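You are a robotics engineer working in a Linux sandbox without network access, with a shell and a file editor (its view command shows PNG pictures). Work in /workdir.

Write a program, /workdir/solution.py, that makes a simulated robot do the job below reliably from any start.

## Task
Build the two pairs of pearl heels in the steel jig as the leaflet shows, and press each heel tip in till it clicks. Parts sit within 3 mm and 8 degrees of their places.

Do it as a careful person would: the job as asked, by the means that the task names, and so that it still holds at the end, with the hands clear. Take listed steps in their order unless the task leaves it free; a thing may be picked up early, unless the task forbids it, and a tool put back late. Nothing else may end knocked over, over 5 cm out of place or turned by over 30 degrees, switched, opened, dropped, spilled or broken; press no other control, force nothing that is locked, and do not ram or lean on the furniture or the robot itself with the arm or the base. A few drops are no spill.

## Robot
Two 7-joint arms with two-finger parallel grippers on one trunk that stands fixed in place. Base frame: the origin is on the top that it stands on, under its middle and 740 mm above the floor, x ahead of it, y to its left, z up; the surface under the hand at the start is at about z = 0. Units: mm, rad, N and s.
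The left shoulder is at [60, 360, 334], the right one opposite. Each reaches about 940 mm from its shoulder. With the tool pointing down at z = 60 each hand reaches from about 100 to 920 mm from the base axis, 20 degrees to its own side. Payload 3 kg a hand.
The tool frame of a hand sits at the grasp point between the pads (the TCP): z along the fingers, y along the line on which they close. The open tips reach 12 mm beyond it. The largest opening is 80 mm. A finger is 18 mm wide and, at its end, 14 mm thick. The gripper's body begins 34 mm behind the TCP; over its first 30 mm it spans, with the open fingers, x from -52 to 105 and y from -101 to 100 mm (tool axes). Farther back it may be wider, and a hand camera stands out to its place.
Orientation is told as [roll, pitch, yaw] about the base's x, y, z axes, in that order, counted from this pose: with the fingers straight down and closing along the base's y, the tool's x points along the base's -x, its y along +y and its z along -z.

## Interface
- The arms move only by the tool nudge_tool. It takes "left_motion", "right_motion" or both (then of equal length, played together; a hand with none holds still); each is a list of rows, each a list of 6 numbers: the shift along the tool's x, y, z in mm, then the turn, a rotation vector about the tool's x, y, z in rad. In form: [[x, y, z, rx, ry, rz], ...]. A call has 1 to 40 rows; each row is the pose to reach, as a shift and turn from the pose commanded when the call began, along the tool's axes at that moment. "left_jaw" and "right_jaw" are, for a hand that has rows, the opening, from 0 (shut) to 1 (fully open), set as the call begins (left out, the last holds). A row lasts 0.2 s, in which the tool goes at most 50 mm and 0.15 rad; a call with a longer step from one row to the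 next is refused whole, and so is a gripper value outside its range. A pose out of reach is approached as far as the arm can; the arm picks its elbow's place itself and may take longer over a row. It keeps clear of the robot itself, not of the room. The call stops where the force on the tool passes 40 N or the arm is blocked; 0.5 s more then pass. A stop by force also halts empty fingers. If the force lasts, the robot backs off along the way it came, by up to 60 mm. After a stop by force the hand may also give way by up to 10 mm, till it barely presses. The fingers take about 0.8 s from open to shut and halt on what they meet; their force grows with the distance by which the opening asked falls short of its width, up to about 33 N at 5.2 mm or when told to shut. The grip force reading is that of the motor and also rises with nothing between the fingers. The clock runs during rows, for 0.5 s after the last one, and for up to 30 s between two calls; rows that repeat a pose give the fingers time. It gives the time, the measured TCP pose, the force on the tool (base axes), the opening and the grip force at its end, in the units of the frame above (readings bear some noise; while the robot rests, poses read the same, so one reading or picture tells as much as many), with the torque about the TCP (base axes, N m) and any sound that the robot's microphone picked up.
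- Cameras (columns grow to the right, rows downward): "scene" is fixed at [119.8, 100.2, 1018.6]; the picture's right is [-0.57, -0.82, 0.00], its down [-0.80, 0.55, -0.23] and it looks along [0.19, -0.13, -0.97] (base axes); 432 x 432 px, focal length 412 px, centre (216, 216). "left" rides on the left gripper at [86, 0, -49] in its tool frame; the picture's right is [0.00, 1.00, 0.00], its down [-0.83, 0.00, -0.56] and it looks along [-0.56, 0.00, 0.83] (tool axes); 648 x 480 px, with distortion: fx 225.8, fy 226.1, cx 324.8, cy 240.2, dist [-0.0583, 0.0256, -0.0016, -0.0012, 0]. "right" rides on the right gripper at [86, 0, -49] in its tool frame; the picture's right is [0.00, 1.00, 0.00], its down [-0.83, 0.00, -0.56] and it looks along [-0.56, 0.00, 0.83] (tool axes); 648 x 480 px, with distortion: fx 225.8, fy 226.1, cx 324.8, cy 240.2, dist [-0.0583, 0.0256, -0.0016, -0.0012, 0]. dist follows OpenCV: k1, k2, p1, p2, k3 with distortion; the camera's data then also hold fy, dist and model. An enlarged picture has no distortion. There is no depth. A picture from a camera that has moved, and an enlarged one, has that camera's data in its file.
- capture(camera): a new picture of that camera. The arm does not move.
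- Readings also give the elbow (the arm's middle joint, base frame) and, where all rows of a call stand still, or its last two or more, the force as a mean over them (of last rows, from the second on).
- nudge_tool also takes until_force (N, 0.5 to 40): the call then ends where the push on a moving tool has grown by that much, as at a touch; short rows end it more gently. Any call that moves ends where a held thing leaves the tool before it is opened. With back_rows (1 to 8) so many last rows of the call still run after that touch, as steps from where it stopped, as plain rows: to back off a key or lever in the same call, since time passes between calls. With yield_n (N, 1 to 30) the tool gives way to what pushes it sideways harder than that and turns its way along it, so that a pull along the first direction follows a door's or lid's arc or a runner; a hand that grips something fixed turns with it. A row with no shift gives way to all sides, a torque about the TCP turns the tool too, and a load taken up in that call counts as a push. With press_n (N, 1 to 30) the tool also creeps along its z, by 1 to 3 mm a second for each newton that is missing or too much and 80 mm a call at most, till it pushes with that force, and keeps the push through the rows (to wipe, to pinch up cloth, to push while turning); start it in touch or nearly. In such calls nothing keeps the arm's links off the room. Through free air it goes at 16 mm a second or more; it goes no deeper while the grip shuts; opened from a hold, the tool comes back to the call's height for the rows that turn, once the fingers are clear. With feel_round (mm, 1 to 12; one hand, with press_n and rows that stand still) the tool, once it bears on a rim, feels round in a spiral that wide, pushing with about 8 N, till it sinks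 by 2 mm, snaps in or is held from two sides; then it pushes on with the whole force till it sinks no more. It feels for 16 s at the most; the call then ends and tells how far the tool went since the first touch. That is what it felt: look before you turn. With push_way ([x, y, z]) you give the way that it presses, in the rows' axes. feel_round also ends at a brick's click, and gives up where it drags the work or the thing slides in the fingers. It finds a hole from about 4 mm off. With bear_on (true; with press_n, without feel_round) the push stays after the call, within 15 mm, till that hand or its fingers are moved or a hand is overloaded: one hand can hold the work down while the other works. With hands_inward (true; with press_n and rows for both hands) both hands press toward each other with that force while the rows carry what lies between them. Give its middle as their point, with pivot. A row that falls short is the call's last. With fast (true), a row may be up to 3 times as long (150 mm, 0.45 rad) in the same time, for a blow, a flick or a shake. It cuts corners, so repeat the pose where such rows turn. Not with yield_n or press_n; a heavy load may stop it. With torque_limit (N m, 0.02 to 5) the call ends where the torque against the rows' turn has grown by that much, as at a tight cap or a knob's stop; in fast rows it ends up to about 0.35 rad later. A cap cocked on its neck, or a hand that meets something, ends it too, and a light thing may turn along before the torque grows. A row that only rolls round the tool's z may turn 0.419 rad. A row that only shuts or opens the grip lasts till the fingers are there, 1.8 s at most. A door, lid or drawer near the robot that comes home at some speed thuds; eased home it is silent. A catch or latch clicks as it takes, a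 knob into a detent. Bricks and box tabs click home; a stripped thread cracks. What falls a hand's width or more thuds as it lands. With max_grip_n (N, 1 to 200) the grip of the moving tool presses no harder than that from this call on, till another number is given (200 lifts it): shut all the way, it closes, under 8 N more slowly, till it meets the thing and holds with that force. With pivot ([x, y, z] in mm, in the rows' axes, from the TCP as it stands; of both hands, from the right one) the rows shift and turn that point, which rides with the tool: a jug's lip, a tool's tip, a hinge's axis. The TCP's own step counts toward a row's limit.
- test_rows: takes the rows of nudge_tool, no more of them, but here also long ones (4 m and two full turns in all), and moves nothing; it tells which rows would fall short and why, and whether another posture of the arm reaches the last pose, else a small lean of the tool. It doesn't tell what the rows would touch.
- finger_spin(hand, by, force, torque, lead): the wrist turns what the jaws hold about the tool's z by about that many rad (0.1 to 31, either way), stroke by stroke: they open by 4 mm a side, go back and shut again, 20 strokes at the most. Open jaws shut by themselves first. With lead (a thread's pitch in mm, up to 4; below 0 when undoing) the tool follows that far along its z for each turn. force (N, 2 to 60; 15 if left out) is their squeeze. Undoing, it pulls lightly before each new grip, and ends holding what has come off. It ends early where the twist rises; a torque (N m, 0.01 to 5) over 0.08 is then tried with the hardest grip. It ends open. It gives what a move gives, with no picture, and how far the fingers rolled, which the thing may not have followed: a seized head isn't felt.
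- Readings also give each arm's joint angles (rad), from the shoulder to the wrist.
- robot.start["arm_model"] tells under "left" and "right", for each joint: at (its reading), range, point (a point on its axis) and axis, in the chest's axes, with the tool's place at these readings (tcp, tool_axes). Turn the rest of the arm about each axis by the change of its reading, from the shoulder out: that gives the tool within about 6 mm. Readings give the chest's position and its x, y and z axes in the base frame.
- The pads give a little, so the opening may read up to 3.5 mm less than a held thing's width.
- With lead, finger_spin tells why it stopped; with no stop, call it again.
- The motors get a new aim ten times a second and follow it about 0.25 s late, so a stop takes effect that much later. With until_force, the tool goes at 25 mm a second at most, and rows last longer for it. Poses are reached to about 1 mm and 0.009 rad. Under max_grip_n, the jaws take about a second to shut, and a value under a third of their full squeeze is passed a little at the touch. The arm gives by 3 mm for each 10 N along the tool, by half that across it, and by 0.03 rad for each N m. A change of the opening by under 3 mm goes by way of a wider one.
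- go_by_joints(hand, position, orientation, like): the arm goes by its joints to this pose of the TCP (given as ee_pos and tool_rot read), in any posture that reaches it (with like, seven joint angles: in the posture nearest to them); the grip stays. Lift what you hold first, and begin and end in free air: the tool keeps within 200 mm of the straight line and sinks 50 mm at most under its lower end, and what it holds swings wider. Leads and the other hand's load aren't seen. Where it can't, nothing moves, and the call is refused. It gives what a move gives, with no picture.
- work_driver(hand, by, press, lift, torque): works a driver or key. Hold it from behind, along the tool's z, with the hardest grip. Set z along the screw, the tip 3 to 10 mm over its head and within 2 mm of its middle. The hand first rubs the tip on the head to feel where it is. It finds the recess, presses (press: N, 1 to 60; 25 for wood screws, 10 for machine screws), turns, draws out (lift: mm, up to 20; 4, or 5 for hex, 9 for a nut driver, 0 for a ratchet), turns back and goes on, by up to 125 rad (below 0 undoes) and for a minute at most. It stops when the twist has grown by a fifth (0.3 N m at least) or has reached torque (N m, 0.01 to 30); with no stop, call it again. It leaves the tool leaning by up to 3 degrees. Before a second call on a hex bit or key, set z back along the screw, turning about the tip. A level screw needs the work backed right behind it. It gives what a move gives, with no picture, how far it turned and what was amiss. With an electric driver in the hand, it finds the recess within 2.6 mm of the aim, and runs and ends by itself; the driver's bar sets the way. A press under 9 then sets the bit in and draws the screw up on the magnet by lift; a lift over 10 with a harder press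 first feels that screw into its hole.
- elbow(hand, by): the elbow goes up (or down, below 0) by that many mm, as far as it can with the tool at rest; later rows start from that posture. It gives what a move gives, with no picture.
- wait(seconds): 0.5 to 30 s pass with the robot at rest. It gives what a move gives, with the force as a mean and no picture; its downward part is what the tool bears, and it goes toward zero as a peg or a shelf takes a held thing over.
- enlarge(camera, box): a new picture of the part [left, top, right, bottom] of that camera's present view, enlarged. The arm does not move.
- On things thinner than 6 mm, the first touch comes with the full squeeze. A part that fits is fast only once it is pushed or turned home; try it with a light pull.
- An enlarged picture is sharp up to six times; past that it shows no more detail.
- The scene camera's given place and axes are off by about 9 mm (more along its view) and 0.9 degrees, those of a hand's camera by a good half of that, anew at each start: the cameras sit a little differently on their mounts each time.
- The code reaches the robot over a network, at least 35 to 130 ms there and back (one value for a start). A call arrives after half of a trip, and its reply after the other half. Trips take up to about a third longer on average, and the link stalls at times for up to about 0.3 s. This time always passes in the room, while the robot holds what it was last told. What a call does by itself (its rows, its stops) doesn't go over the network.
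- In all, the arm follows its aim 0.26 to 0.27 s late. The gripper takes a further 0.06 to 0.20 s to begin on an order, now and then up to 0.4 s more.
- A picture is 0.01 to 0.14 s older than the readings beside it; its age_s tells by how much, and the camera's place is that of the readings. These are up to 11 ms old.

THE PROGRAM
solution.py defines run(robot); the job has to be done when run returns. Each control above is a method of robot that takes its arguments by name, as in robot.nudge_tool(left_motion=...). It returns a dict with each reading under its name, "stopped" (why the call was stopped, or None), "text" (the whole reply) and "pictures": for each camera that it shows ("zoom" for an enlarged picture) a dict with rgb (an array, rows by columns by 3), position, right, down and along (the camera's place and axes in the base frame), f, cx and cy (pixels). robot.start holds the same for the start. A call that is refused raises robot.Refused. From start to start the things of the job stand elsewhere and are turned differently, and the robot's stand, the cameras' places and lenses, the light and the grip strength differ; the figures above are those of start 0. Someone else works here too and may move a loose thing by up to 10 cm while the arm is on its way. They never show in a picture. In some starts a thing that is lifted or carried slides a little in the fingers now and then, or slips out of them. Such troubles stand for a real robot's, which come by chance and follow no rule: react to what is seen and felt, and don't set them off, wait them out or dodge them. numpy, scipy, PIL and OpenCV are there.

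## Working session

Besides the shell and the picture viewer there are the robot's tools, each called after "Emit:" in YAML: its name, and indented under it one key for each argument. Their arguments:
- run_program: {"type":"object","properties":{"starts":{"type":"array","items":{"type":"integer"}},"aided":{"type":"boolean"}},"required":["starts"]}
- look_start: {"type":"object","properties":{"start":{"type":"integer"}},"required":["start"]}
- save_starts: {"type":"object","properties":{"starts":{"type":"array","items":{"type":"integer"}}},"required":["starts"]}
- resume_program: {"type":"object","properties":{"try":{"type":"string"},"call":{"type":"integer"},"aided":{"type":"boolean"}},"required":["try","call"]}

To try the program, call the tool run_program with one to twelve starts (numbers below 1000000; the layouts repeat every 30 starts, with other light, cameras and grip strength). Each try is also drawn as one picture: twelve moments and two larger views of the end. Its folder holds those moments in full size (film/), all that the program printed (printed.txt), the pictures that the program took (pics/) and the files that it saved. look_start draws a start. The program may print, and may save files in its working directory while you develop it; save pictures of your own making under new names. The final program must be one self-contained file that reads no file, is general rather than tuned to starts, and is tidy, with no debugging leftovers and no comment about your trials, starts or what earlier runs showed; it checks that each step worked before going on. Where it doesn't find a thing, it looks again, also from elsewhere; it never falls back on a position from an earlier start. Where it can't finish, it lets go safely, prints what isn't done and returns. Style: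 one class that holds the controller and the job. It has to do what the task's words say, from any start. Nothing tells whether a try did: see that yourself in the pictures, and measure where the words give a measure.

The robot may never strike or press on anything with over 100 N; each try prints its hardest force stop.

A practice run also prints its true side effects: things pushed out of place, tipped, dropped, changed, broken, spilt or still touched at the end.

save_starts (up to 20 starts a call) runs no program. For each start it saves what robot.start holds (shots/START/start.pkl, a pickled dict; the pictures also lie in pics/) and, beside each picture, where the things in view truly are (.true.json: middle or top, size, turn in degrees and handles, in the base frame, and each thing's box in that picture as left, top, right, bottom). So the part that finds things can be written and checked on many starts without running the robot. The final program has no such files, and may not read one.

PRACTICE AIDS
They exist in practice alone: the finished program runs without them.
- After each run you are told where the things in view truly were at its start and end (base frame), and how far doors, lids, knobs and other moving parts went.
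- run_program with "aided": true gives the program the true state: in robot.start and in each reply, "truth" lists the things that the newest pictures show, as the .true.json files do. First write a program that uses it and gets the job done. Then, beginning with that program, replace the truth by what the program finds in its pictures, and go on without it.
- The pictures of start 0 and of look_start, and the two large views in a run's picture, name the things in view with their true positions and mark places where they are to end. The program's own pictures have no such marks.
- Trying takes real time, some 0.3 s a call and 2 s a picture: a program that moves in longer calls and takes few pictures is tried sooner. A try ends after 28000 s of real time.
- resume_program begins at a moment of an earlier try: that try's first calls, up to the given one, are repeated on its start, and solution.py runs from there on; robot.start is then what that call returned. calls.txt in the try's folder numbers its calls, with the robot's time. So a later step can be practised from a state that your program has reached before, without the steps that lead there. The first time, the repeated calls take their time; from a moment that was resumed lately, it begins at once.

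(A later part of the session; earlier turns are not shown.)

Emit:
run_program:
  starts: [20,21,22,23,24]

```text
start 20: the program ran to its end; ended at 1013 s after 852 calls; force stops 0; side effects: none; picture: runs/032_start20/film.png
truly, at the start (base frame, mm): keeper plate middle [466.0, 4.0, 25.0], turned -90.0 degrees; pink heel block middle [235.0, 155.0, 39.0], turned -126.0 degrees; gold crystal ring middle [372.0, -384.0, 13.0], turned 138.0 degrees; white pearl middle [157.0, -29.0, 13.0], turned 117.0 degrees; pink heel block middle [285.0, -265.0, 39.0], turned -11.0 degrees; gold crystal ring middle [85.0, 238.0, 4.0], turned -176.0 degrees; white pearl middle [239.0, -340.0, 22.0], turned 117.0 degrees; silver heel block middle [217.0, -128.0, 39.0], turned -140.0 degrees; silver crystal ring middle [130.0, 70.0, 4.0], turned -91.0 degrees; grey pearl middle [318.0, -350.0, 22.0], turned 50.0 degrees; silver heel block middle [399.0, 221.0, 39.0], turned -2.0 degrees; silver crystal ring middle [126.0, -108.0, 4.0], turned 179.0 degrees; grey pearl middle [314.0, 326.0, 22.0], turned 155.0 degrees; heel tip middle [145.0, -167.0, 12.0], turned 171.0 degrees; heel tip middle [171.0, 191.0, 12.0], turned -21.0 degrees; heel tip middle [164.0, -203.0, 12.0], turned 172.0 degrees
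truly, at the end (base frame, mm): keeper plate middle [352.0, 4.0, 38.0], turned -90.0 degrees; pink heel block middle [354.0, 91.0, 49.0], turned -91.0 degrees; gold crystal ring middle [352.0, 92.0, 49.0], turned -12.0 degrees; white pearl middle [352.0, 91.0, 66.0], turned 100.0 degrees; pink heel block middle [354.0, 33.0, 49.0], turned -91.0 degrees; gold crystal ring middle [352.0, 34.0, 49.0], turned 109.0 degrees; white pearl middle [351.0, 33.0, 66.0], turned 71.0 degrees; silver heel block middle [354.0, -25.0, 49.0], turned -89.0 degrees; silver crystal ring middle [352.0, -82.0, 75.0], turned -47.0 degrees; grey pearl middle [352.0, -82.0, 58.0], turned 49.0 degrees; silver heel block middle [354.0, -83.0, 49.0], turned -91.0 degrees; silver crystal ring middle [352.0, -24.0, 75.0], turned -180.0 degrees; grey pearl middle [352.0, -24.0, 58.0], turned 154.0 degrees; heel tip middle [351.0, -25.0, 80.0], turned -157.0 degrees; heel tip middle [351.0, 91.0, 80.0], turned -52.0 degrees; heel tip middle [352.0, -83.0, 80.0], turned -157.0 degrees
Setback: the left hand does not get there that way.
Setback: the silver ring is no longer there.
Both pairs of heels are built, and all four tips are pressed home.

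start 21: the program ran to its end; ended at 858 s after 764 calls; force stops 0; side effects: none; picture: runs/032_start21/film.png
truly, at the start (base frame, mm): keeper plate middle [466.0, 4.0, 25.0], turned -90.0 degrees; pink heel block middle [31.0, 227.0, 30.0], turned -27.0 degrees; gold crystal ring middle [188.0, -172.0, 13.0], turned -129.0 degrees; white pearl middle [139.0, 105.0, 13.0], turned -160.0 degrees; pink heel block middle [434.0, -249.0, 39.0], turned 105.0 degrees; gold crystal ring middle [430.0, 398.0, 13.0], turned 161.0 degrees; white pearl middle [495.0, -261.0, 22.0], turned 51.0 degrees; silver heel block middle [330.0, -316.0, 39.0], turned -94.0 degrees; silver crystal ring middle [249.0, 159.0, 13.0], turned 76.0 degrees; grey pearl middle [205.0, -239.0, 22.0], turned 76.0 degrees; silver heel block middle [303.0, 347.0, 39.0], turned -92.0 degrees; silver crystal ring middle [342.0, -249.0, 13.0], turned -78.0 degrees; grey pearl middle [99.0, 196.0, 15.0], turned -147.0 degrees; heel tip middle [178.0, -30.0, 12.0], turned 77.0 degrees; heel tip middle [331.0, -165.0, 21.0], turned 154.0 degrees; heel tip middle [167.0, 40.0, 12.0], turned -142.0 degrees
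truly, at the end (base frame, mm): keeper plate middle [352.0, 4.0, 38.0], turned -90.0 degrees; pink heel block middle [354.0, 33.0, 49.0], turned -90.0 degrees; gold crystal ring middle [351.0, 91.0, 49.0], turned -104.0 degrees; white pearl middle [351.0, 33.0, 66.0], turned -175.0 degrees; pink heel block middle [354.0, 91.0, 49.0], turned -90.0 degrees; gold crystal ring middle [351.0, 33.0, 49.0], turned 105.0 degrees; white pearl middle [352.0, 91.0, 66.0], turned 97.0 degrees; silver heel block middle [354.0, -25.0, 49.0], turned -92.0 degrees; silver crystal ring middle [351.0, -25.0, 75.0], turned 44.0 degrees; grey pearl middle [351.0, -25.0, 58.0], turned 106.0 degrees; silver heel block middle [354.0, -83.0, 49.0], turned -90.0 degrees; silver crystal ring middle [351.0, -83.0, 75.0], turned -77.0 degrees; grey pearl middle [351.0, -83.0, 58.0], turned 113.0 degrees; heel tip middle [351.0, 33.0, 80.0], turned 105.0 degrees; heel tip middle [351.0, -25.0, 80.0], turned 172.0 degrees; heel tip middle [352.0, -83.0, 80.0], turned -159.0 degrees
Both pairs of heels are built, and all four tips are pressed home.

start 22: the program ran to its end; ended at 1050 s after 902 calls; force stops 0; side effects: none; picture: runs/032_start22/film.png
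truly, at the start (base frame, mm): keeper plate middle [466.0, -96.0, 25.0], turned -90.0 degrees; pink heel block middle [161.0, 36.0, 35.0], turned -161.0 degrees; gold crystal ring middle [148.0, -90.0, 4.0], turned -133.0 degrees; white pearl middle [157.0, -35.0, 13.0], turned -8.0 degrees; gold crystal ring middle [277.0, -117.0, 13.0], turned 85.0 degrees; white pearl middle [462.0, -360.0, 22.0], turned -54.0 degrees; silver heel block middle [164.0, -153.0, 35.0], turned 100.0 degrees; silver crystal ring middle [238.0, 36.0, 13.0], turned -50.0 degrees; grey pearl middle [232.0, -314.0, 22.0], turned -111.0 degrees; silver heel block middle [422.0, 319.0, 39.0], turned -169.0 degrees; silver crystal ring middle [183.0, -303.0, 13.0], turned -41.0 degrees; grey pearl middle [423.0, 152.0, 22.0], turned 34.0 degrees; heel tip middle [459.0, 230.0, 21.0], turned 171.0 degrees; heel tip middle [295.0, 91.0, 21.0], turned 174.0 degrees; heel tip middle [175.0, 101.0, 12.0], turned -86.0 degrees; heel tip middle [143.0, 142.0, 12.0], turned 177.0 degrees
truly, at the end (base frame, mm): keeper plate middle [351.0, -96.0, 38.0], turned -90.0 degrees; pink heel block middle [354.0, -9.0, 49.0], turned -89.0 degrees; gold crystal ring middle [351.0, -67.0, 49.0], turned -147.0 degrees; white pearl middle [351.0, -9.0, 66.0], turned -22.0 degrees; pink heel block middle [354.0, -67.0, 49.0], turned -90.0 degrees; gold crystal ring middle [351.0, -8.0, 49.0], turned 103.0 degrees; white pearl middle [352.0, -67.0, 66.0], turned 112.0 degrees; silver heel block middle [353.0, -125.0, 49.0], turned -90.0 degrees; silver crystal ring middle [351.0, -125.0, 75.0], turned -50.0 degrees; grey pearl middle [351.0, -183.0, 58.0], turned -149.0 degrees; silver heel block middle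 [353.0, -183.0, 49.0], turned -91.0 degrees; silver crystal ring middle [352.0, -183.0, 75.0], turned 34.0 degrees; grey pearl middle [351.0, -125.0, 58.0], turned 5.0 degrees; heel tip middle [351.0, -9.0, 80.0], turned 131.0 degrees; heel tip middle [351.0, -67.0, 80.0], turned 166.0 degrees; heel tip middle [351.0, -125.0, 80.0], turned -87.0 degrees
Setback: the block does not sit in the fingers as it should.
Setback: the tip has slipped.
Both pairs of heels are built, and all four tips are pressed home.

start 23: the program ran to its end; ended at 1031 s after 933 calls; force stops 0; side effects: none; picture: runs/032_start23/film.png
truly, at the start (base frame, mm): keeper plate middle [466.0, 4.0, 25.0], turned -90.0 degrees; pink heel block middle [166.0, 273.0, 36.0], turned -67.0 degrees; gold crystal ring middle [479.0, -269.0, 13.0], turned -45.0 degrees; white pearl middle [127.0, -13.0, 13.0], turned -88.0 degrees; pink heel block middle [281.0, -354.0, 39.0], turned -170.0 degrees; gold crystal ring middle [341.0, 416.0, 13.0], turned 65.0 degrees; white pearl middle [183.0, -128.0, 22.0], turned 140.0 degrees; silver heel block middle [182.0, -257.0, 39.0], turned 114.0 degrees; silver crystal ring middle [198.0, -22.0, 13.0], turned 51.0 degrees; grey pearl middle [358.0, -357.0, 22.0], turned -140.0 degrees; silver heel block middle [396.0, 265.0, 39.0], turned 104.0 degrees; silver crystal ring middle [445.0, -192.0, 13.0], turned 129.0 degrees; grey pearl middle [258.0, 392.0, 22.0], turned -32.0 degrees; heel tip middle [168.0, 65.0, 12.0], turned 59.0 degrees; heel tip middle [151.0, 172.0, 12.0], turned -60.0 degrees; heel tip middle [305.0, -259.0, 21.0], turned -67.0 degrees
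truly, at the end (base frame, mm): keeper plate middle [351.0, 4.0, 38.0], turned -90.0 degrees; pink heel block middle [354.0, 34.0, 49.0], turned -89.0 degrees; gold crystal ring middle [351.0, 91.0, 49.0], turned -13.0 degrees; white pearl middle [351.0, 91.0, 66.0], turned -69.0 degrees; pink heel block middle [353.0, 91.0, 49.0], turned -90.0 degrees; gold crystal ring middle [352.0, 33.0, 49.0], turned 51.0 degrees; white pearl middle [351.0, 34.0, 66.0], turned 101.0 degrees; silver heel block middle [353.0, -83.0, 49.0], turned -90.0 degrees; silver crystal ring middle [351.0, -25.0, 75.0], turned 65.0 degrees; grey pearl middle [351.0, -26.0, 58.0], turned -152.0 degrees; silver heel block middle [354.0, -25.0, 49.0], turned -89.0 degrees; silver crystal ring middle [351.0, -83.0, 75.0], turned 128.0 degrees; grey pearl middle [351.0, -83.0, 58.0], turned 31.0 degrees; heel tip middle [351.0, 34.0, 80.0], turned 62.0 degrees; heel tip middle [351.0, -83.0, 80.0], turned 0.0 degrees; heel tip middle [351.0, 91.0, 80.0], turned -55.0 degrees
Setback: the block has slipped.
Setback: there is no way to take the silver ring.
Setback: there is no way to take the silver ring.
Setback: there is no way to take the silver ring.
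Setback: there is no way to take the silver ring.
Setback: there is no way to take the silver ring.
Setback: the pearl has slipped.
Both pairs of heels are built, and all four tips are pressed home.

start 24: the program ran to its end; ended at 970 s after 795 calls; force stops 0; side effects: none; picture: runs/032_start24/film.png
truly, at the start (base frame, mm): keeper plate middle [466.0, 4.0, 25.0], turned -90.0 degrees; pink heel block middle [161.0, 149.0, 35.0], turned 178.0 degrees; gold crystal ring middle [483.0, -268.0, 13.0], turned 137.0 degrees; white pearl middle [278.0, 373.0, 22.0], turned 82.0 degrees; pink heel block middle [296.0, -329.0, 39.0], turned 75.0 degrees; gold crystal ring middle [222.0, 369.0, 13.0], turned 162.0 degrees; white pearl middle [355.0, -384.0, 22.0], turned -139.0 degrees; silver heel block middle [237.0, -131.0, 39.0], turned 43.0 degrees; silver crystal ring middle [197.0, 319.0, 13.0], turned -154.0 degrees; silver heel block middle [366.0, 376.0, 39.0], turned -142.0 degrees; silver crystal ring middle [181.0, -74.0, 13.0], turned -50.0 degrees; grey pearl middle [479.0, 272.0, 22.0], turned 179.0 degrees; heel tip middle [345.0, 221.0, 21.0], turned 103.0 degrees; heel tip middle [265.0, 294.0, 21.0], turned 90.0 degrees; heel tip middle [197.0, 13.0, 21.0], turned 48.0 degrees; heel leaflet middle [620.0, -10.0, 133.0], turned -90.0 degrees
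truly, at the end (base frame, mm): keeper plate middle [351.0, 4.0, 38.0], turned -90.0 degrees; pink heel block middle [353.0, 33.0, 49.0], turned -90.0 degrees; gold crystal ring middle [351.0, 92.0, 49.0], turned 121.0 degrees; white pearl middle [351.0, 33.0, 66.0], turned 168.0 degrees; pink heel block middle [353.0, 91.0, 49.0], turned -90.0 degrees; gold crystal ring middle [351.0, 34.0, 49.0], turned -138.0 degrees; white pearl middle [351.0, 91.0, 66.0], turned 72.0 degrees; silver heel block middle [353.0, -83.0, 49.0], turned -89.0 degrees; silver crystal ring middle [351.0, -83.0, 75.0], turned -108.0 degrees; grey pearl middle [351.0, -83.0, 58.0], turned 178.0 degrees; silver heel block middle [353.0, -25.0, 49.0], turned -89.0 degrees; silver crystal ring middle [351.0, -24.0, 75.0], turned -16.0 degrees; grey pearl middle [351.0, -24.0, 58.0], turned 164.0 degrees; heel tip middle [351.0, 91.0, 80.0], turned 84.0 degrees; heel tip middle [351.0, -25.0, 80.0], turned 58.0 degrees; heel tip middle [351.0, -83.0, 80.0], turned -33.0 degrees
Both pairs of heels are built, and all four tips are pressed home.
```

```bash
cd /workdir; ls runs/032_start23 runs/032_start23/film; ls runs/032_start23/pics | wc -l; head -5 runs/032_start23/calls.txt; cat runs/032_start23/printed.txt
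```

```text
runs/032_start23:
calls.txt
film
film.png
pics
printed.txt
solution.py

runs/032_start23/film:
00_0s.png
01_38s.png
02_74s.png
03_126s.png
04_177s.png
05_252s.png
06_357s.png
07_495s.png
08_644s.png
09_794s.png
10_928s.png
11_1031s.png
576
1 1.9 s nudge_tool
2 4.3 s nudge_tool
3 6.7 s go_by_joints
4 8.6 s go_by_joints
5 8.7 s enlarge
Setback: the block has slipped.
Setback: there is no way to take the silver ring.
Setback: there is no way to take the silver ring.
Setback: there is no way to take the silver ring.
Setback: there is no way to take the silver ring.
Setback: there is no way to take the silver ring.
Setback: the pearl has slipped.
Both pairs of heels are built, and all four tips are pressed home.
```

View /workdir/runs/032_start23/film.png

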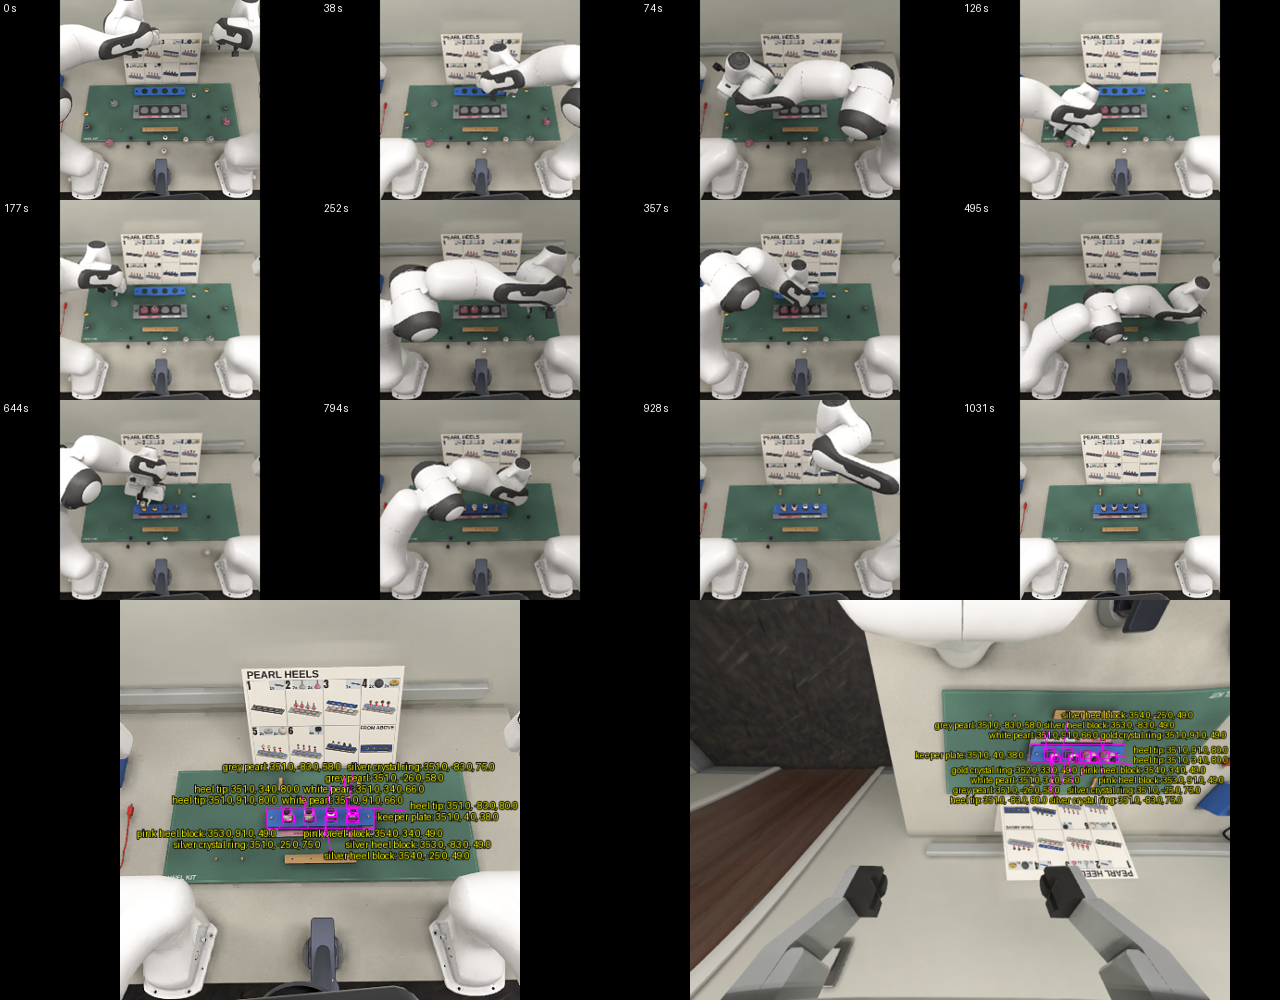

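```bash
cd /workdir; python - <<'E'
import re
L=[l.split() for l in open('runs/032_start23/calls.txt')]
out=[];prev=None
s=''
for l in L:
    c={'nudge_tool':'n','go_by_joints':'G','enlarge':'e','test_rows':'t','capture':'c'}.get(l[3],'?')
    if int(l[0])%50==1: s+='\n%4s %6s '%(l[0],l[1])
    s+=c
print(s)
E
ls runs/032_start23/pics | head -8
```

```text
   1    1.9 nnGGeGeGeGeGeGeGGGGeGeGeGeGeGeGeGeeeeGeeeeeGeeGeee
  51   55.6 eeeeGeeeeeeGeeeGeeeGGGGteetntnennnnnnGtetntneennnn
 101  116.3 nnnennGteeeeeeGtneGtnennnnnnGtetntneennnnnnnennGte
 151  176.6 eetntnennnnnnGtetntneennnnnnnnnnnnnennGteeeetntnen
 201  239.3 nnnnnnnGeeGGteeetntnennnnnnGGtetntneennnnnnnennGee
 251  299.4 eGeeeGeeeGeeeGeeeGeGeGeeGeeeeGeGeeeeGeeeeeeGeeeGGe
 301  340.3 eeGeeeGnennnnnnnnneGtnennnnnntntetntnennnnnnnnennG
 351  401.5 GteeeeeeeetntnennnnnnGGtetntneennnnnnnnennGteeeeee
 401  447.7 eeetntnennnnnnGtetntneennnnnnnnennGteetntnennnnnnG
 451  501.6 tetntneennnnnnnnennGGGGteeeeetntnennnnnnGtetntneen
 501  551.8 nnnnnnnennGGGteeeetntnennnnnnGnnGeGeGeeeGeGeeeeGee
 551  612.6 eeeGeGeetnteeeeetntnennnnnnGtetntneennnnnnnnennGee
 601  662.0 eGGteeeetntnennnnnnGGnnnnnGeeeGteeetntnennnnnnGtet
 651  731.5 ntneennnnnnnnennGGteeeeeetntnennnnnnGtetntneennnnn
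 701  778.7 nnnennGteeeeetntnennnnnnGtetntneennnnnnnnennGteeee
 751  823.6 tntnennnnnnGtetntneennnnnnnnennGnnnnnnnnGteeeetntn
 801  878.2 ennnnnnGtetntneennnnnnnnnennGnnnnnnnnGGGteeeetntne
 851  937.2 nnnnnnGtetntneennnnnnnnennGnnnnnnnntnteetntnennnnn
 901  993.2 nGGtetntneennnnnnnnennGnnnnnnnnG
000_left.json
000_left.png
000_right.json
000_right.png
000_scene.json
000_scene.png
006_zoom.json
006_zoom.png
```

```bash
cd /workdir; cat src/60_find.py
```

```text
    # ------------------------------------------------------------ keeping track of the loose things

    def loose(self, kind=None, colour=None):
        return [thing for thing in self.things if not thing.placed and thing is not self.held
                and kind in (None, thing.kind) and colour in (None, thing.colour)]

    def forget(self, things):
        self.things = [thing for thing in self.things if not any(thing is other for other in things)]

    def examine(self, hand, point, radius, kinds=tuple(SHAPES), supports=None):
        """Look closely for a part round a point and note it. Returns it, with the picture as its view, or None."""
        supports = supports or [mat_solid(self.jig)]
        view = self.look(hand, point, radius + 22 + 12 * (kinds == ('block',)))
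        fixed = fixtures(self.jig) + robot_feet(self.arms.values()) + [
            solid for thing in self.things if thing.placed or thing.kind == 'keeper'
            for solid in solids_of(thing.kind, thing.pose)]
        found = identify(view, point, radius, kinds, supports, fixed)
        if found is None:
            return None
        middle = middle_of(found.kind, found.pose)
        rivals = [thing for thing in self.loose() if thing.kind in SHAPES and np.linalg.norm(
            (middle_of(thing.kind, thing.pose) - middle)[:2]) < 17]
        if any(thing.kind != found.kind and thing.merit > found.merit
               and support(view, thing.kind, thing.pose, 0.5) > 0.4 for thing in rivals):
            return None
        self.forget(rivals)
        earlier = [thing.pose for thing in rivals if thing.kind == found.kind and thing.turn_known
                   and np.linalg.norm(thing.pose[:3, 3] - found.pose[:3, 3]) < 3]
        found.pose, found.turn_known = settle_turn(view, found.kind, found.pose, *earlier[:1])
        found.colour, found.placed, found.view = colour_of(view, found, self.mat[hand]), False, view
        found.supports, found.tries = supports, max([thing.tries for thing in rivals], default=0)
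        found.range = np.linalg.norm(view.pose[:3, 3] - middle)
        self.things.append(found)
        return found

    def look_closer(self, things):
        """Measure from near by those of the parts that have been seen only from afar. Tells whether there were any."""
        distant = [thing for thing in things if thing.range > 240]
        for thing in distant:
            middle, thing.range = middle_of(thing.kind, thing.pose), 0
            if self.stand_over(self.hand, middle, 190, (0.3, 0, 1), spread=0.8):
                self.scan(self.hand, middle, 110)
                self.forget([] if self.examine(self.hand, middle, 12, (thing.kind,), thing.supports) else [thing])
        return bool(distant)

    def scan(self, hand, point, radius):
        """Bring the list of loose parts up to date round a point."""
        view = self.look(hand, point, radius)
        standing = robot_feet(self.arms.values())
        for thing in self.loose():
            middle = middle_of(thing.kind, thing.pose)
            corners = middle + np.array([(20, 0, 0), (-20, 0, 0), (0, 20, 0), (0, -20, 0)])
            in_sight = thing.kind in SHAPES and unhidden(view, corners).all()
            if in_sight and support(view, thing.kind, thing.pose, 0.8) < 0.3:
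                column, row = project(view, middle).astype(int)
                if not outline_mask(view, self.kit_solids(thing) + standing, 10)[row, column]:
                    self.forget([thing])
        examined = []
        for pixel in busy_spots(view, self.jig, self.kit_solids() + standing):
            spot = on_level(view, pixel, 15)
            known_blemish = any(np.linalg.norm(spot - other) < 12 for other in self.blemishes)
            if known_blemish or abs(spot - point)[:2].max() > radius:
                continue
            for reach in (26, 11):
                if outline_mask(view, examined, 5)[pixel[1], pixel[0]]:
                    break
                found = self.examine(hand, spot, reach)
                if found is None:
                    self.blemishes.append(spot)
                    break
                examined += solids_of(found.kind, found.pose)

    def missing(self):
        """The kinds and colours of which the kit has more than are accounted for."""
        sure = [(thing.kind, thing.colour) for thing in self.things if thing.trust > SURE]
        return [sort for sort, count in KIT.items() if sure.count(sort) < count]

    def survey(self, hand, side=UP, near=None):
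        """Scan the bench, field by field, till the kit is complete; first round the point `near`."""
        self.blemishes = []
        fields = carry(self.jig, SURVEY_FIELDS)
        if near is not None:
            near = np.r_[near[:2], 10.0]
            fields = np.vstack([near, fields[np.argsort(np.linalg.norm(fields - near, axis=1))]])
        for point in fields:
            if self.missing() and self.stand_over(hand, point, 340, side):
                self.scan(hand, point, 160)

    def second_look(self, hand, thing, side):
        """Whether a part also shows from another side than that on which it was found; its pose gains by it."""
        middle = middle_of(thing.kind, thing.pose)
        for across in (1, -1) if side[1] <= 0 else (-1, 1):
            if self.stand_over(hand, middle, 220, np.add(side, (-0.45, 0.5 * across, 0)), spread=0.25):
                view = self.look(hand, middle, VIEW_RADIUS[thing.kind] + 8)
                found = best_fit([thing.view, view], thing.kind, thing.pose, resting(thing.kind, thing.supports, 3))
                if found.share > 0.42 and all(support(one, thing.kind, found.pose, 0.4) > 0.33
                                              for one in (thing.view, view)):
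                    thing.pose = settle_turn(view, thing.kind, found.pose, thing.pose)[0]
                    thing.trust = max(thing.trust, SURE + 0.05)
                    return True
        return False

    def search_tops(self, hand, side):
        """Look for missing parts on top of the jig, the rack and the keeper, where a scan takes no notice of them."""
        base, nest, rack = fixtures(self.jig)[:3]
        plates = [solids_of('keeper', thing.pose)[0] for thing in self.things if thing.kind == 'keeper']
        supports = [mat_solid(self.jig), base, nest, rack] + plates
        for top in [base, rack] + plates[:len(self.loose('keeper'))]:
            kinds = tuple(sorted({kind for kind, _ in self.missing()}))
            if not (kinds and self.stand_over(hand, top.pose[:3, 3], 300, side)):
                continue
            ys = np.linspace(20 - top.half[1], top.half[1] - 20, int(top.half[1] / 24))
            points = carry(top.pose, np.outer(ys, (0, 1, 0)))
            points[:, 2] = ground_height(supports, points) + 8
            finds = [self.examine(hand, point, np.hypot(top.half[0], 26), kinds, supports) for point in points]
            self.forget([thing for thing in self.loose() if any(thing is found for found in finds)
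                         and not (thing.trust > 0.38 and self.second_look(hand, thing, side))])

    def take_stock(self, near=None):
        """Look over the bench till the kit is complete, if need be from several sides and with both hands."""
        hands = sorted(self.mat, key=lambda hand: hand != self.hand)
        for count, side in enumerate(SURVEY_SIDES):
            if not self.missing():
                return
            if count:
                self.forget([thing for kind, _ in self.missing() for thing in self.loose(kind)])
            self.use(hands[count % len(hands)])
            self.survey(self.hand, side, near)
            self.search_tops(self.hand, side)

    def find_keeper(self, hand):
        for side in ((-0.3, 0, 1), (-0.2, 0.5, 1), (-0.2, -0.5, 1)):
            point = carry(self.jig, np.array([(90, 0, 25.0)]))[0]
            if self.stand_over(hand, point, 360, side):
                found = locate_keeper(self.look(hand, point, 230), self.jig)
                if found:
                    self.forget(self.loose('keeper'))
                    found.colour, found.placed, found.trust, found.tries = 'blue', False, 1.0, 0
                    self.things.append(found)
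                    return found
        raise Setback('the keeper is not found')
```

```bash
cd /workdir; cat mont.py | head -30; ls runs/032_start23/pics | grep png | awk -F_ '$1>=205 && $1<=312' | tr '\n' ' '
```

```text
import pickle,numpy as np,cv2,json
ims=[]
for i in range(20):
    s=pickle.load(open(f'shots/{i}/start.pkl','rb'))
    p=s['pictures']['scene']
    im=p['rgb'][:,:,::-1].copy()
    cv2.putText(im,str(i),(5,25),0,0.9,(0,255,255),2)
    ims.append(im)
    print(i,p['position'],p['along'],p['f'],p['rgb'].shape,s['left_ee_pos'],s['right_ee_pos'], s['pictures']['left']['f'])
for k in range(2):
    rows=[np.hstack(ims[k*10+r*4:k*10+r*4+4]) for r in range(2)]
    cv2.imwrite(f'v/m{k}.png',np.vstack(rows))
217_zoom.png 222_zoom.png 223_zoom.png 224_zoom.png 225_zoom.png 231_zoom.png 242_zoom.png 243_zoom.png 247_zoom.png 248_zoom.png 249_zoom.png 254_zoom.png 265_zoom.png 271_zoom.png 272_zoom.png 280_zoom.png 284_zoom.png 285_zoom.png 286_zoom.png 289_zoom.png 290_zoom.png 291_zoom.png 293_zoom.png 294_zoom.png 295_zoom.png 297_zoom.png 298_zoom.png 299_zoom.png 301_zoom.png 302_zoom.png 303_zoom.png 305_zoom.png 307_zoom.png 309_zoom.png 310_zoom.png 
```

```bash
cd /workdir; cat > w/callpics.py <<'E'
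import sys,os,cv2,numpy as np,json
d,a,b=sys.argv[1],int(sys.argv[2]),int(sys.argv[3])
calls=[int(l.split()[0]) for l in open(d+'/calls.txt') if l.split()[3] in('enlarge','capture')]
pics=sorted([p for p in os.listdir(d+'/pics') if p.endswith('png') and not p.startswith('000')],key=lambda p:int(p.split('_')[0]))
print(len(calls),len(pics))
ims=[]
for c,p in zip(calls,pics):
    if a<=c<=b:
        im=cv2.resize(cv2.imread(d+'/pics/'+p),(324,240));cv2.putText(im,'%d %s'%(c,p[:3]),(4,20),0,0.6,(0,255,255),2);ims.append(im)
while len(ims)%5: ims.append(np.zeros_like(ims[0]))
cv2.imwrite('v/cp.png',np.vstack([np.hstack(ims[i:i+5]) for i in range(0,len(ims),5)]))
E
python w/callpics.py runs/032_start23 243 290
```

```text
285 285
```

View /workdir/v/cp.png

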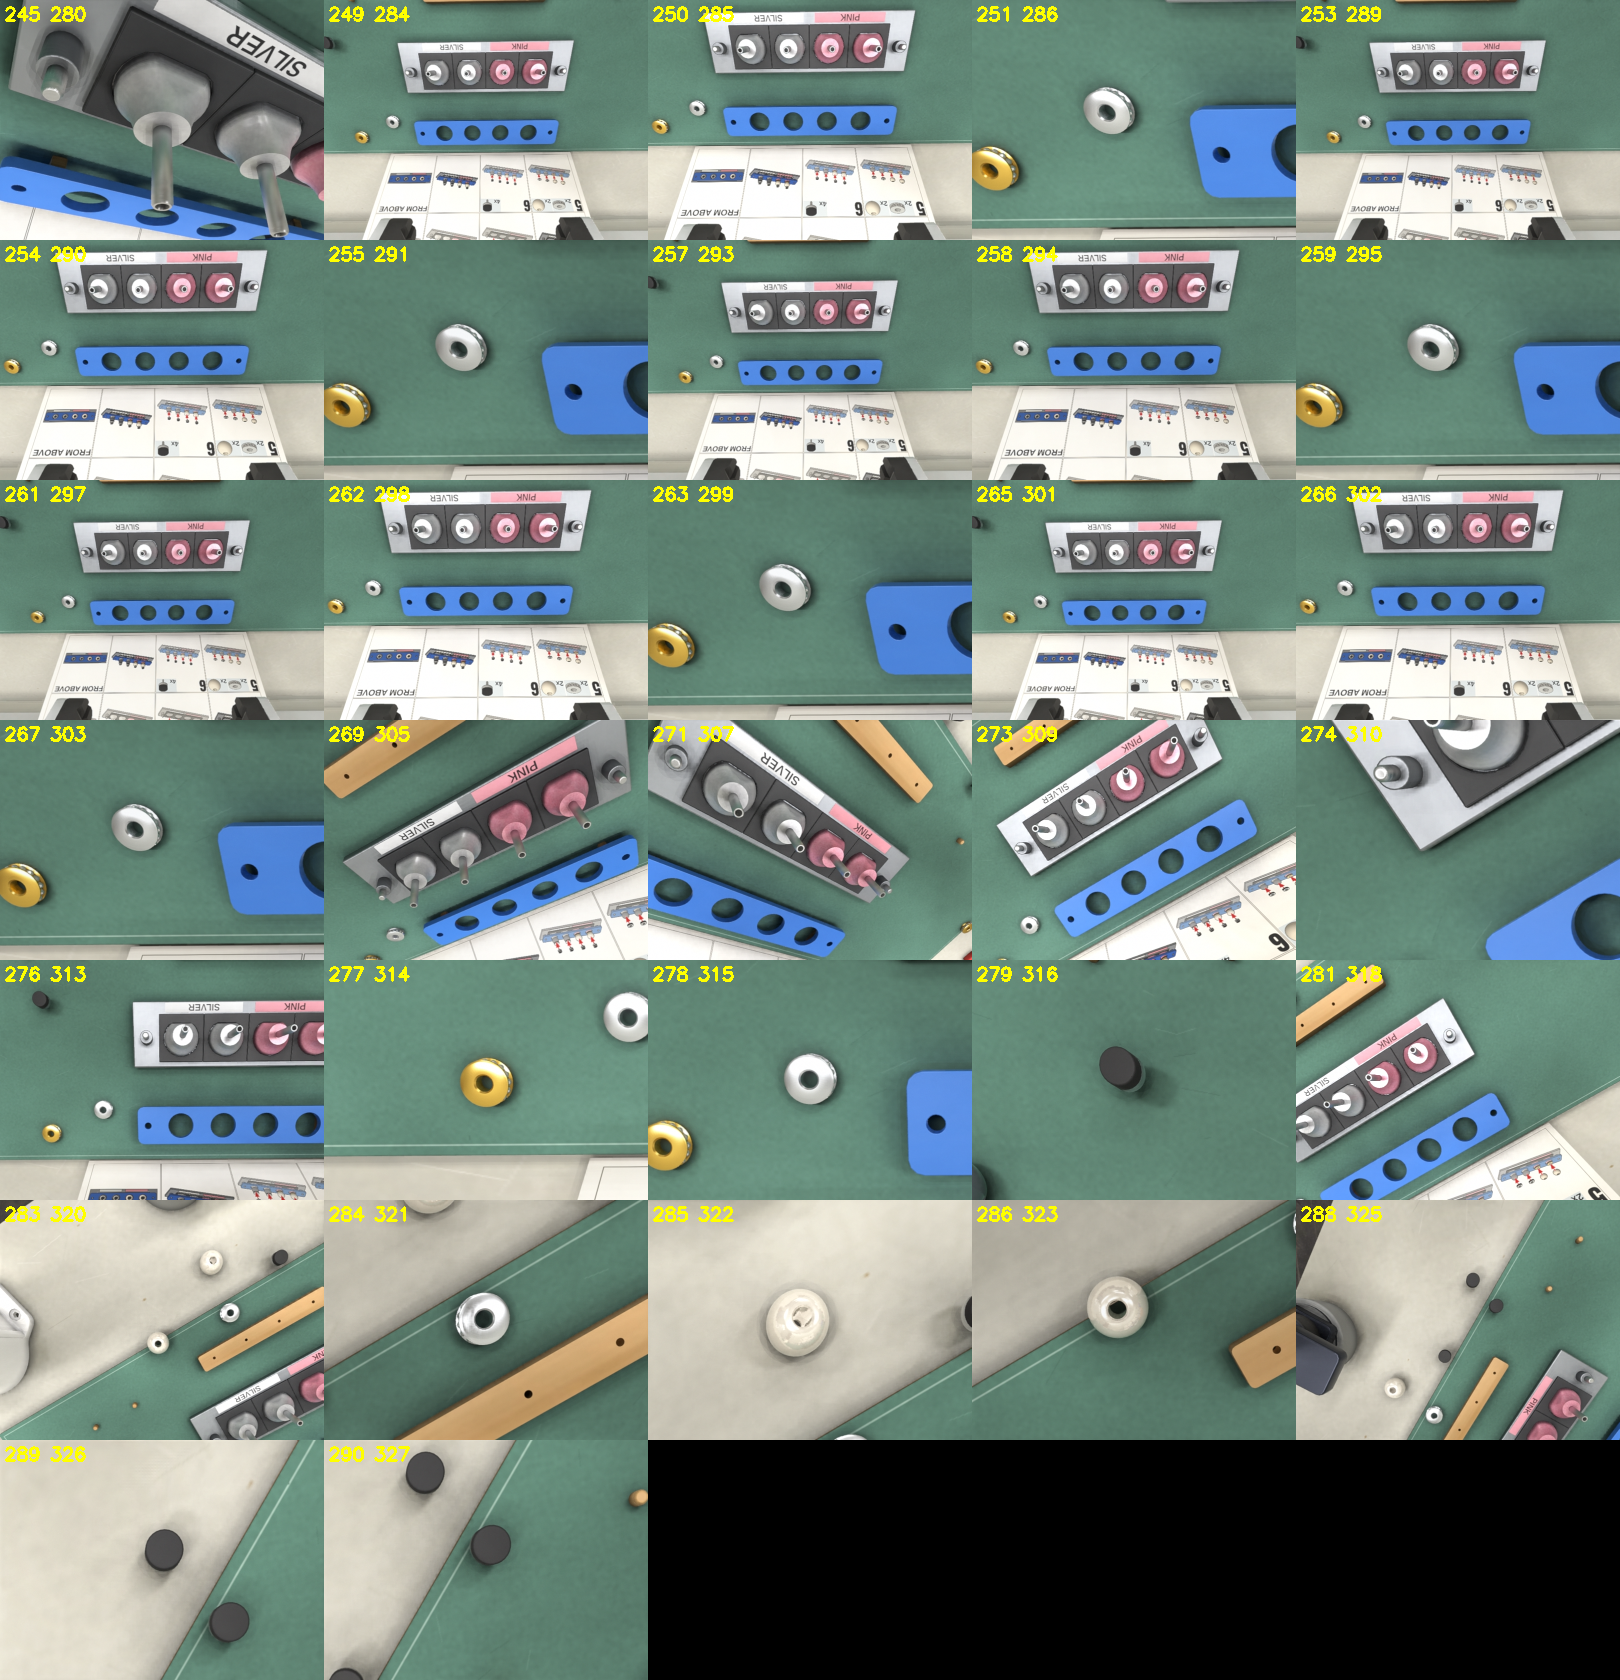

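Emit:
run_program:
  starts: [25,26,27,28,29]

```text
start 25: the program ran to its end; ended at 881 s after 806 calls; force stops 0; side effects: none; picture: runs/033_start25/film.png
truly, at the start (base frame, mm): keeper plate middle [466.0, 4.0, 25.0], turned -90.0 degrees; pink heel block middle [291.0, 399.0, 39.0], turned -156.0 degrees; gold crystal ring middle [131.0, -202.0, 4.0], turned -83.0 degrees; white pearl middle [191.0, 308.0, 22.0], turned 20.0 degrees; pink heel block middle [264.0, -349.0, 39.0], turned -151.0 degrees; gold crystal ring middle [449.0, 184.0, 13.0], turned 127.0 degrees; white pearl middle [185.0, -127.0, 22.0], turned -93.0 degrees; silver heel block middle [462.0, -359.0, 39.0], turned -89.0 degrees; silver crystal ring middle [388.0, 411.0, 13.0], turned -131.0 degrees; grey pearl middle [375.0, -251.0, 22.0], turned 110.0 degrees; silver heel block middle [367.0, 354.0, 39.0], turned 173.0 degrees; silver crystal ring middle [466.0, -200.0, 13.0], turned 117.0 degrees; grey pearl middle [426.0, 247.0, 22.0], turned 14.0 degrees; heel tip middle [157.0, -55.0, 12.0], turned 119.0 degrees; heel tip middle [302.0, 310.0, 21.0], turned -37.0 degrees; heel tip middle [212.0, -53.0, 18.0], turned -90.0 degrees
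truly, at the end (base frame, mm): keeper plate middle [351.0, 4.0, 38.0], turned -90.0 degrees; pink heel block middle [353.0, 33.0, 49.0], turned -90.0 degrees; gold crystal ring middle [351.0, 33.0, 49.0], turned -135.0 degrees; white pearl middle [351.0, 33.0, 66.0], turned -128.0 degrees; pink heel block middle [354.0, 91.0, 49.0], turned -89.0 degrees; gold crystal ring middle [351.0, 91.0, 49.0], turned 128.0 degrees; white pearl middle [352.0, 91.0, 66.0], turned -59.0 degrees; silver heel block middle [353.0, -25.0, 49.0], turned -90.0 degrees; silver crystal ring middle [351.0, -83.0, 75.0], turned 170.0 degrees; grey pearl middle [352.0, -25.0, 58.0], turned 126.0 degrees; silver heel block middle [353.0, -83.0, 49.0], turned -90.0 degrees; silver crystal ring middle [351.0, -25.0, 75.0], turned 119.0 degrees; grey pearl middle [351.0, -83.0, 58.0], turned -15.0 degrees; heel tip middle [351.0, 91.0, 80.0], turned 58.0 degrees; heel tip middle [351.0, -25.0, 80.0], turned -66.0 degrees; heel tip middle [351.0, -83.0, 80.0], turned 102.0 degrees
Setback: the gold ring has moved.
Both pairs of heels are built, and all four tips are pressed home.

start 26: the program ran to its end; ended at 1323 s after 1101 calls; force stops 0; side effects: none; picture: runs/033_start26/film.png
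truly, at the start (base frame, mm): keeper plate middle [466.0, -396.0, 25.0], turned -90.0 degrees; pink heel block middle [481.0, -123.0, 39.0], turned -43.0 degrees; gold crystal ring middle [272.0, -628.0, 13.0], turned -68.0 degrees; white pearl middle [103.0, -187.0, 13.0], turned 116.0 degrees; pink heel block middle [349.0, -739.0, 39.0], turned -161.0 degrees; gold crystal ring middle [410.0, 11.0, 13.0], turned 171.0 degrees; white pearl middle [198.0, -752.0, 22.0], turned 117.0 degrees; silver heel block middle [456.0, -738.0, 39.0], turned 119.0 degrees; silver crystal ring middle [289.0, -36.0, 13.0], turned -120.0 degrees; grey pearl middle [187.0, -561.0, 22.0], turned 98.0 degrees; silver heel block middle [300.0, -114.0, 39.0], turned -158.0 degrees; silver crystal ring middle [280.0, -727.0, 13.0], turned -76.0 degrees; grey pearl middle [403.0, -56.0, 22.0], turned 159.0 degrees; heel tip middle [189.0, -107.0, 21.0], turned 60.0 degrees; heel tip middle [314.0, -557.0, 21.0], turned -170.0 degrees; heel tip middle [250.0, -513.0, 21.0], turned -4.0 degrees
truly, at the end (base frame, mm): keeper plate middle [351.0, -396.0, 38.0], turned 90.0 degrees; pink heel block middle [353.0, -309.0, 49.0], turned -89.0 degrees; gold crystal ring middle [351.0, -367.0, 49.0], turned -24.0 degrees; white pearl middle [351.0, -367.0, 66.0], turned 131.0 degrees; pink heel block middle [353.0, -367.0, 49.0], turned -90.0 degrees; gold crystal ring middle [351.0, -309.0, 49.0], turned 129.0 degrees; white pearl middle [351.0, -309.0, 66.0], turned -175.0 degrees; silver heel block middle [353.0, -425.0, 49.0], turned -92.0 degrees; silver crystal ring middle [351.0, -425.0, 75.0], turned 59.0 degrees; grey pearl middle [351.0, -483.0, 58.0], turned 98.0 degrees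; silver heel block middle [353.0, -483.0, 49.0], turned -92.0 degrees; silver crystal ring middle [351.0, -482.0, 75.0], turned -60.0 degrees; grey pearl middle [351.0, -425.0, 58.0], turned 101.0 degrees; heel tip middle [351.0, -309.0, 80.0], turned 79.0 degrees; heel tip middle [351.0, -367.0, 80.0], turned -73.0 degrees; heel tip middle [351.0, -483.0, 80.0], turned 34.0 degrees
Setback: the black tip is no longer there.
Both pairs of heels are built, and all four tips are pressed home.

start 27: the program ran to its end; ended at 880 s after 804 calls; force stops 0; side effects: none; picture: runs/033_start27/film.png
truly, at the start (base frame, mm): keeper plate middle [466.0, -96.0, 25.0], turned -90.0 degrees; pink heel block middle [167.0, -11.0, 36.0], turned -114.0 degrees; gold crystal ring middle [345.0, -329.0, 13.0], turned 89.0 degrees; white pearl middle [187.0, 192.0, 22.0], turned 54.0 degrees; pink heel block middle [191.0, -268.0, 39.0], turned -166.0 degrees; gold crystal ring middle [403.0, -113.0, 13.0], turned -31.0 degrees; white pearl middle [477.0, -365.0, 22.0], turned -146.0 degrees; silver heel block middle [443.0, -308.0, 39.0], turned 177.0 degrees; silver crystal ring middle [213.0, 111.0, 13.0], turned 123.0 degrees; grey pearl middle [205.0, -190.0, 22.0], turned 82.0 degrees; silver heel block middle [327.0, 266.0, 39.0], turned -69.0 degrees; silver crystal ring middle [278.0, -388.0, 13.0], turned -2.0 degrees; grey pearl middle [462.0, 107.0, 22.0], turned 150.0 degrees; heel tip middle [167.0, 52.0, 12.0], turned -10.0 degrees; heel tip middle [277.0, 112.0, 21.0], turned 143.0 degrees; heel tip middle [399.0, -194.0, 21.0], turned -179.0 degrees
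truly, at the end (base frame, mm): keeper plate middle [351.0, -96.0, 38.0], turned -90.0 degrees; pink heel block middle [354.0, -9.0, 49.0], turned -84.0 degrees; gold crystal ring middle [352.0, -9.0, 49.0], turned 104.0 degrees; white pearl middle [351.0, -66.0, 66.0], turned 24.0 degrees; pink heel block middle [353.0, -67.0, 49.0], turned -90.0 degrees; gold crystal ring middle [351.0, -67.0, 49.0], turned -29.0 degrees; white pearl middle [352.0, -9.0, 66.0], turned -101.0 degrees; silver heel block middle [353.0, -125.0, 49.0], turned -89.0 degrees; silver crystal ring middle [352.0, -125.0, 75.0], turned 52.0 degrees; grey pearl middle [352.0, -125.0, 58.0], turned 97.0 degrees; silver heel block middle [353.0, -183.0, 49.0], turned -89.0 degrees; silver crystal ring middle [351.0, -183.0, 75.0], turned -75.0 degrees; grey pearl middle [351.0, -183.0, 58.0], turned 120.0 degrees; heel tip middle [351.0, -125.0, 80.0], turned -26.0 degrees; heel tip middle [351.0, -67.0, 80.0], turned 117.0 degrees; heel tip middle [351.0, -9.0, 80.0], turned -165.0 degrees
Both pairs of heels are built, and all four tips are pressed home.

start 28: the program ran to its end; ended at 1019 s after 895 calls; force stops 0; side effects: none; picture: runs/033_start28/film.png
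truly, at the start (base frame, mm): keeper plate middle [466.0, 4.0, 25.0], turned -90.0 degrees; pink heel block middle [196.0, 377.0, 39.0], turned 82.0 degrees; gold crystal ring middle [154.0, 98.0, 4.0], turned -83.0 degrees; white pearl middle [494.0, 259.0, 22.0], turned 0.0 degrees; pink heel block middle [205.0, -215.0, 39.0], turned -151.0 degrees; gold crystal ring middle [392.0, 306.0, 13.0], turned 167.0 degrees; white pearl middle [318.0, -270.0, 22.0], turned -34.0 degrees; silver heel block middle [194.0, -299.0, 39.0], turned -106.0 degrees; silver crystal ring middle [188.0, -68.0, 13.0], turned -54.0 degrees; grey pearl middle [279.0, -322.0, 22.0], turned 2.0 degrees; silver heel block middle [343.0, 375.0, 39.0], turned 15.0 degrees; silver crystal ring middle [236.0, -317.0, 13.0], turned -10.0 degrees; grey pearl middle [308.0, 282.0, 22.0], turned -45.0 degrees; heel tip middle [160.0, 150.0, 12.0], turned -101.0 degrees; heel tip middle [196.0, 308.0, 21.0], turned 178.0 degrees; heel tip middle [249.0, 207.0, 21.0], turned 83.0 degrees
truly, at the end (base frame, mm): keeper plate middle [351.0, 5.0, 38.0], turned -90.0 degrees; pink heel block middle [353.0, 34.0, 49.0], turned -90.0 degrees; gold crystal ring middle [351.0, 34.0, 49.0], turned -68.0 degrees; white pearl middle [351.0, 34.0, 66.0], turned -30.0 degrees; pink heel block middle [353.0, 91.0, 49.0], turned -90.0 degrees; gold crystal ring middle [351.0, 91.0, 49.0], turned 144.0 degrees; white pearl middle [351.0, 91.0, 66.0], turned -19.0 degrees; silver heel block middle [354.0, -82.0, 49.0], turned -92.0 degrees; silver crystal ring middle [351.0, -25.0, 75.0], turned -23.0 degrees; grey pearl middle [351.0, -82.0, 58.0], turned -75.0 degrees; silver heel block middle [354.0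, -25.0, 49.0], turned -89.0 degrees; silver crystal ring middle [351.0, -82.0, 75.0], turned -87.0 degrees; grey pearl middle [351.0, -25.0, 58.0], turned -59.0 degrees; heel tip middle [351.0, 34.0, 80.0], turned -130.0 degrees; heel tip middle [351.0, -25.0, 80.0], turned -139.0 degrees; heel tip middle [351.0, -82.0, 80.0], turned -46.0 degrees
Setback: the block has slipped.
Setback: the keeper has slipped.
Setback: the keeper has slipped.
Setback: the left hand does not get there that way.
Setback: the black tip has moved.
Both pairs of heels are built, and all four tips are pressed home.

start 29: the program ran to its end; ended at 923 s after 806 calls; force stops 0; side effects: none; picture: runs/033_start29/film.png
truly, at the start (base frame, mm): keeper plate middle [466.0, -46.0, 25.0], turned -90.0 degrees; pink heel block middle [97.0, 149.0, 30.0], turned 157.0 degrees; gold crystal ring middle [193.0, -166.0, 13.0], turned 61.0 degrees; white pearl middle [164.0, 83.0, 13.0], turned -84.0 degrees; pink heel block middle [189.0, -317.0, 39.0], turned -100.0 degrees; gold crystal ring middle [456.0, 197.0, 13.0], turned -8.0 degrees; white pearl middle [468.0, -227.0, 22.0], turned 13.0 degrees; silver heel block middle [313.0, -384.0, 39.0], turned 171.0 degrees; silver crystal ring middle [512.0, 198.0, 13.0], turned -107.0 degrees; grey pearl middle [507.0, -288.0, 22.0], turned -10.0 degrees; silver heel block middle [254.0, 300.0, 39.0], turned -9.0 degrees; silver crystal ring middle [427.0, -403.0, 13.0], turned 8.0 degrees; grey pearl middle [396.0, 283.0, 22.0], turned 144.0 degrees; heel tip middle [202.0, 99.0, 21.0], turned 12.0 degrees; heel tip middle [235.0, -158.0, 18.0], turned -179.0 degrees; heel tip middle [191.0, 264.0, 21.0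], turned -11.0 degrees
truly, at the end (base frame, mm): keeper plate middle [351.0, -46.0, 38.0], turned -90.0 degrees; pink heel block middle [353.0, 42.0, 49.0], turned -90.0 degrees; gold crystal ring middle [351.0, 41.0, 49.0], turned 91.0 degrees; white pearl middle [351.0, -17.0, 66.0], turned -116.0 degrees; pink heel block middle [354.0, -17.0, 49.0], turned -91.0 degrees; gold crystal ring middle [351.0, -17.0, 49.0], turned -38.0 degrees; white pearl middle [351.0, 42.0, 66.0], turned 28.0 degrees; silver heel block middle [354.0, -133.0, 49.0], turned -91.0 degrees; silver crystal ring middle [351.0, -75.0, 75.0], turned -154.0 degrees; grey pearl middle [351.0, -133.0, 58.0], turned -72.0 degrees; silver heel block middle [354.0, -75.0, 49.0], turned -90.0 degrees; silver crystal ring middle [351.0, -133.0, 75.0], turned 129.0 degrees; grey pearl middle [351.0, -75.0, 58.0], turned 111.0 degrees; heel tip middle [351.0, 42.0, 80.0], turned -4.0 degrees; heel tip middle [351.0, -133.0, 80.0], turned 24.0 degrees; heel tip middle [351.0, -75.0, 80.0], turned 96.0 degrees
Setback: the block cannot be put in as it is held.
Setback: the block cannot be put in as it is held.
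Setback: the silver block has moved.
Both pairs of heels are built, and all four tips are pressed home.
```

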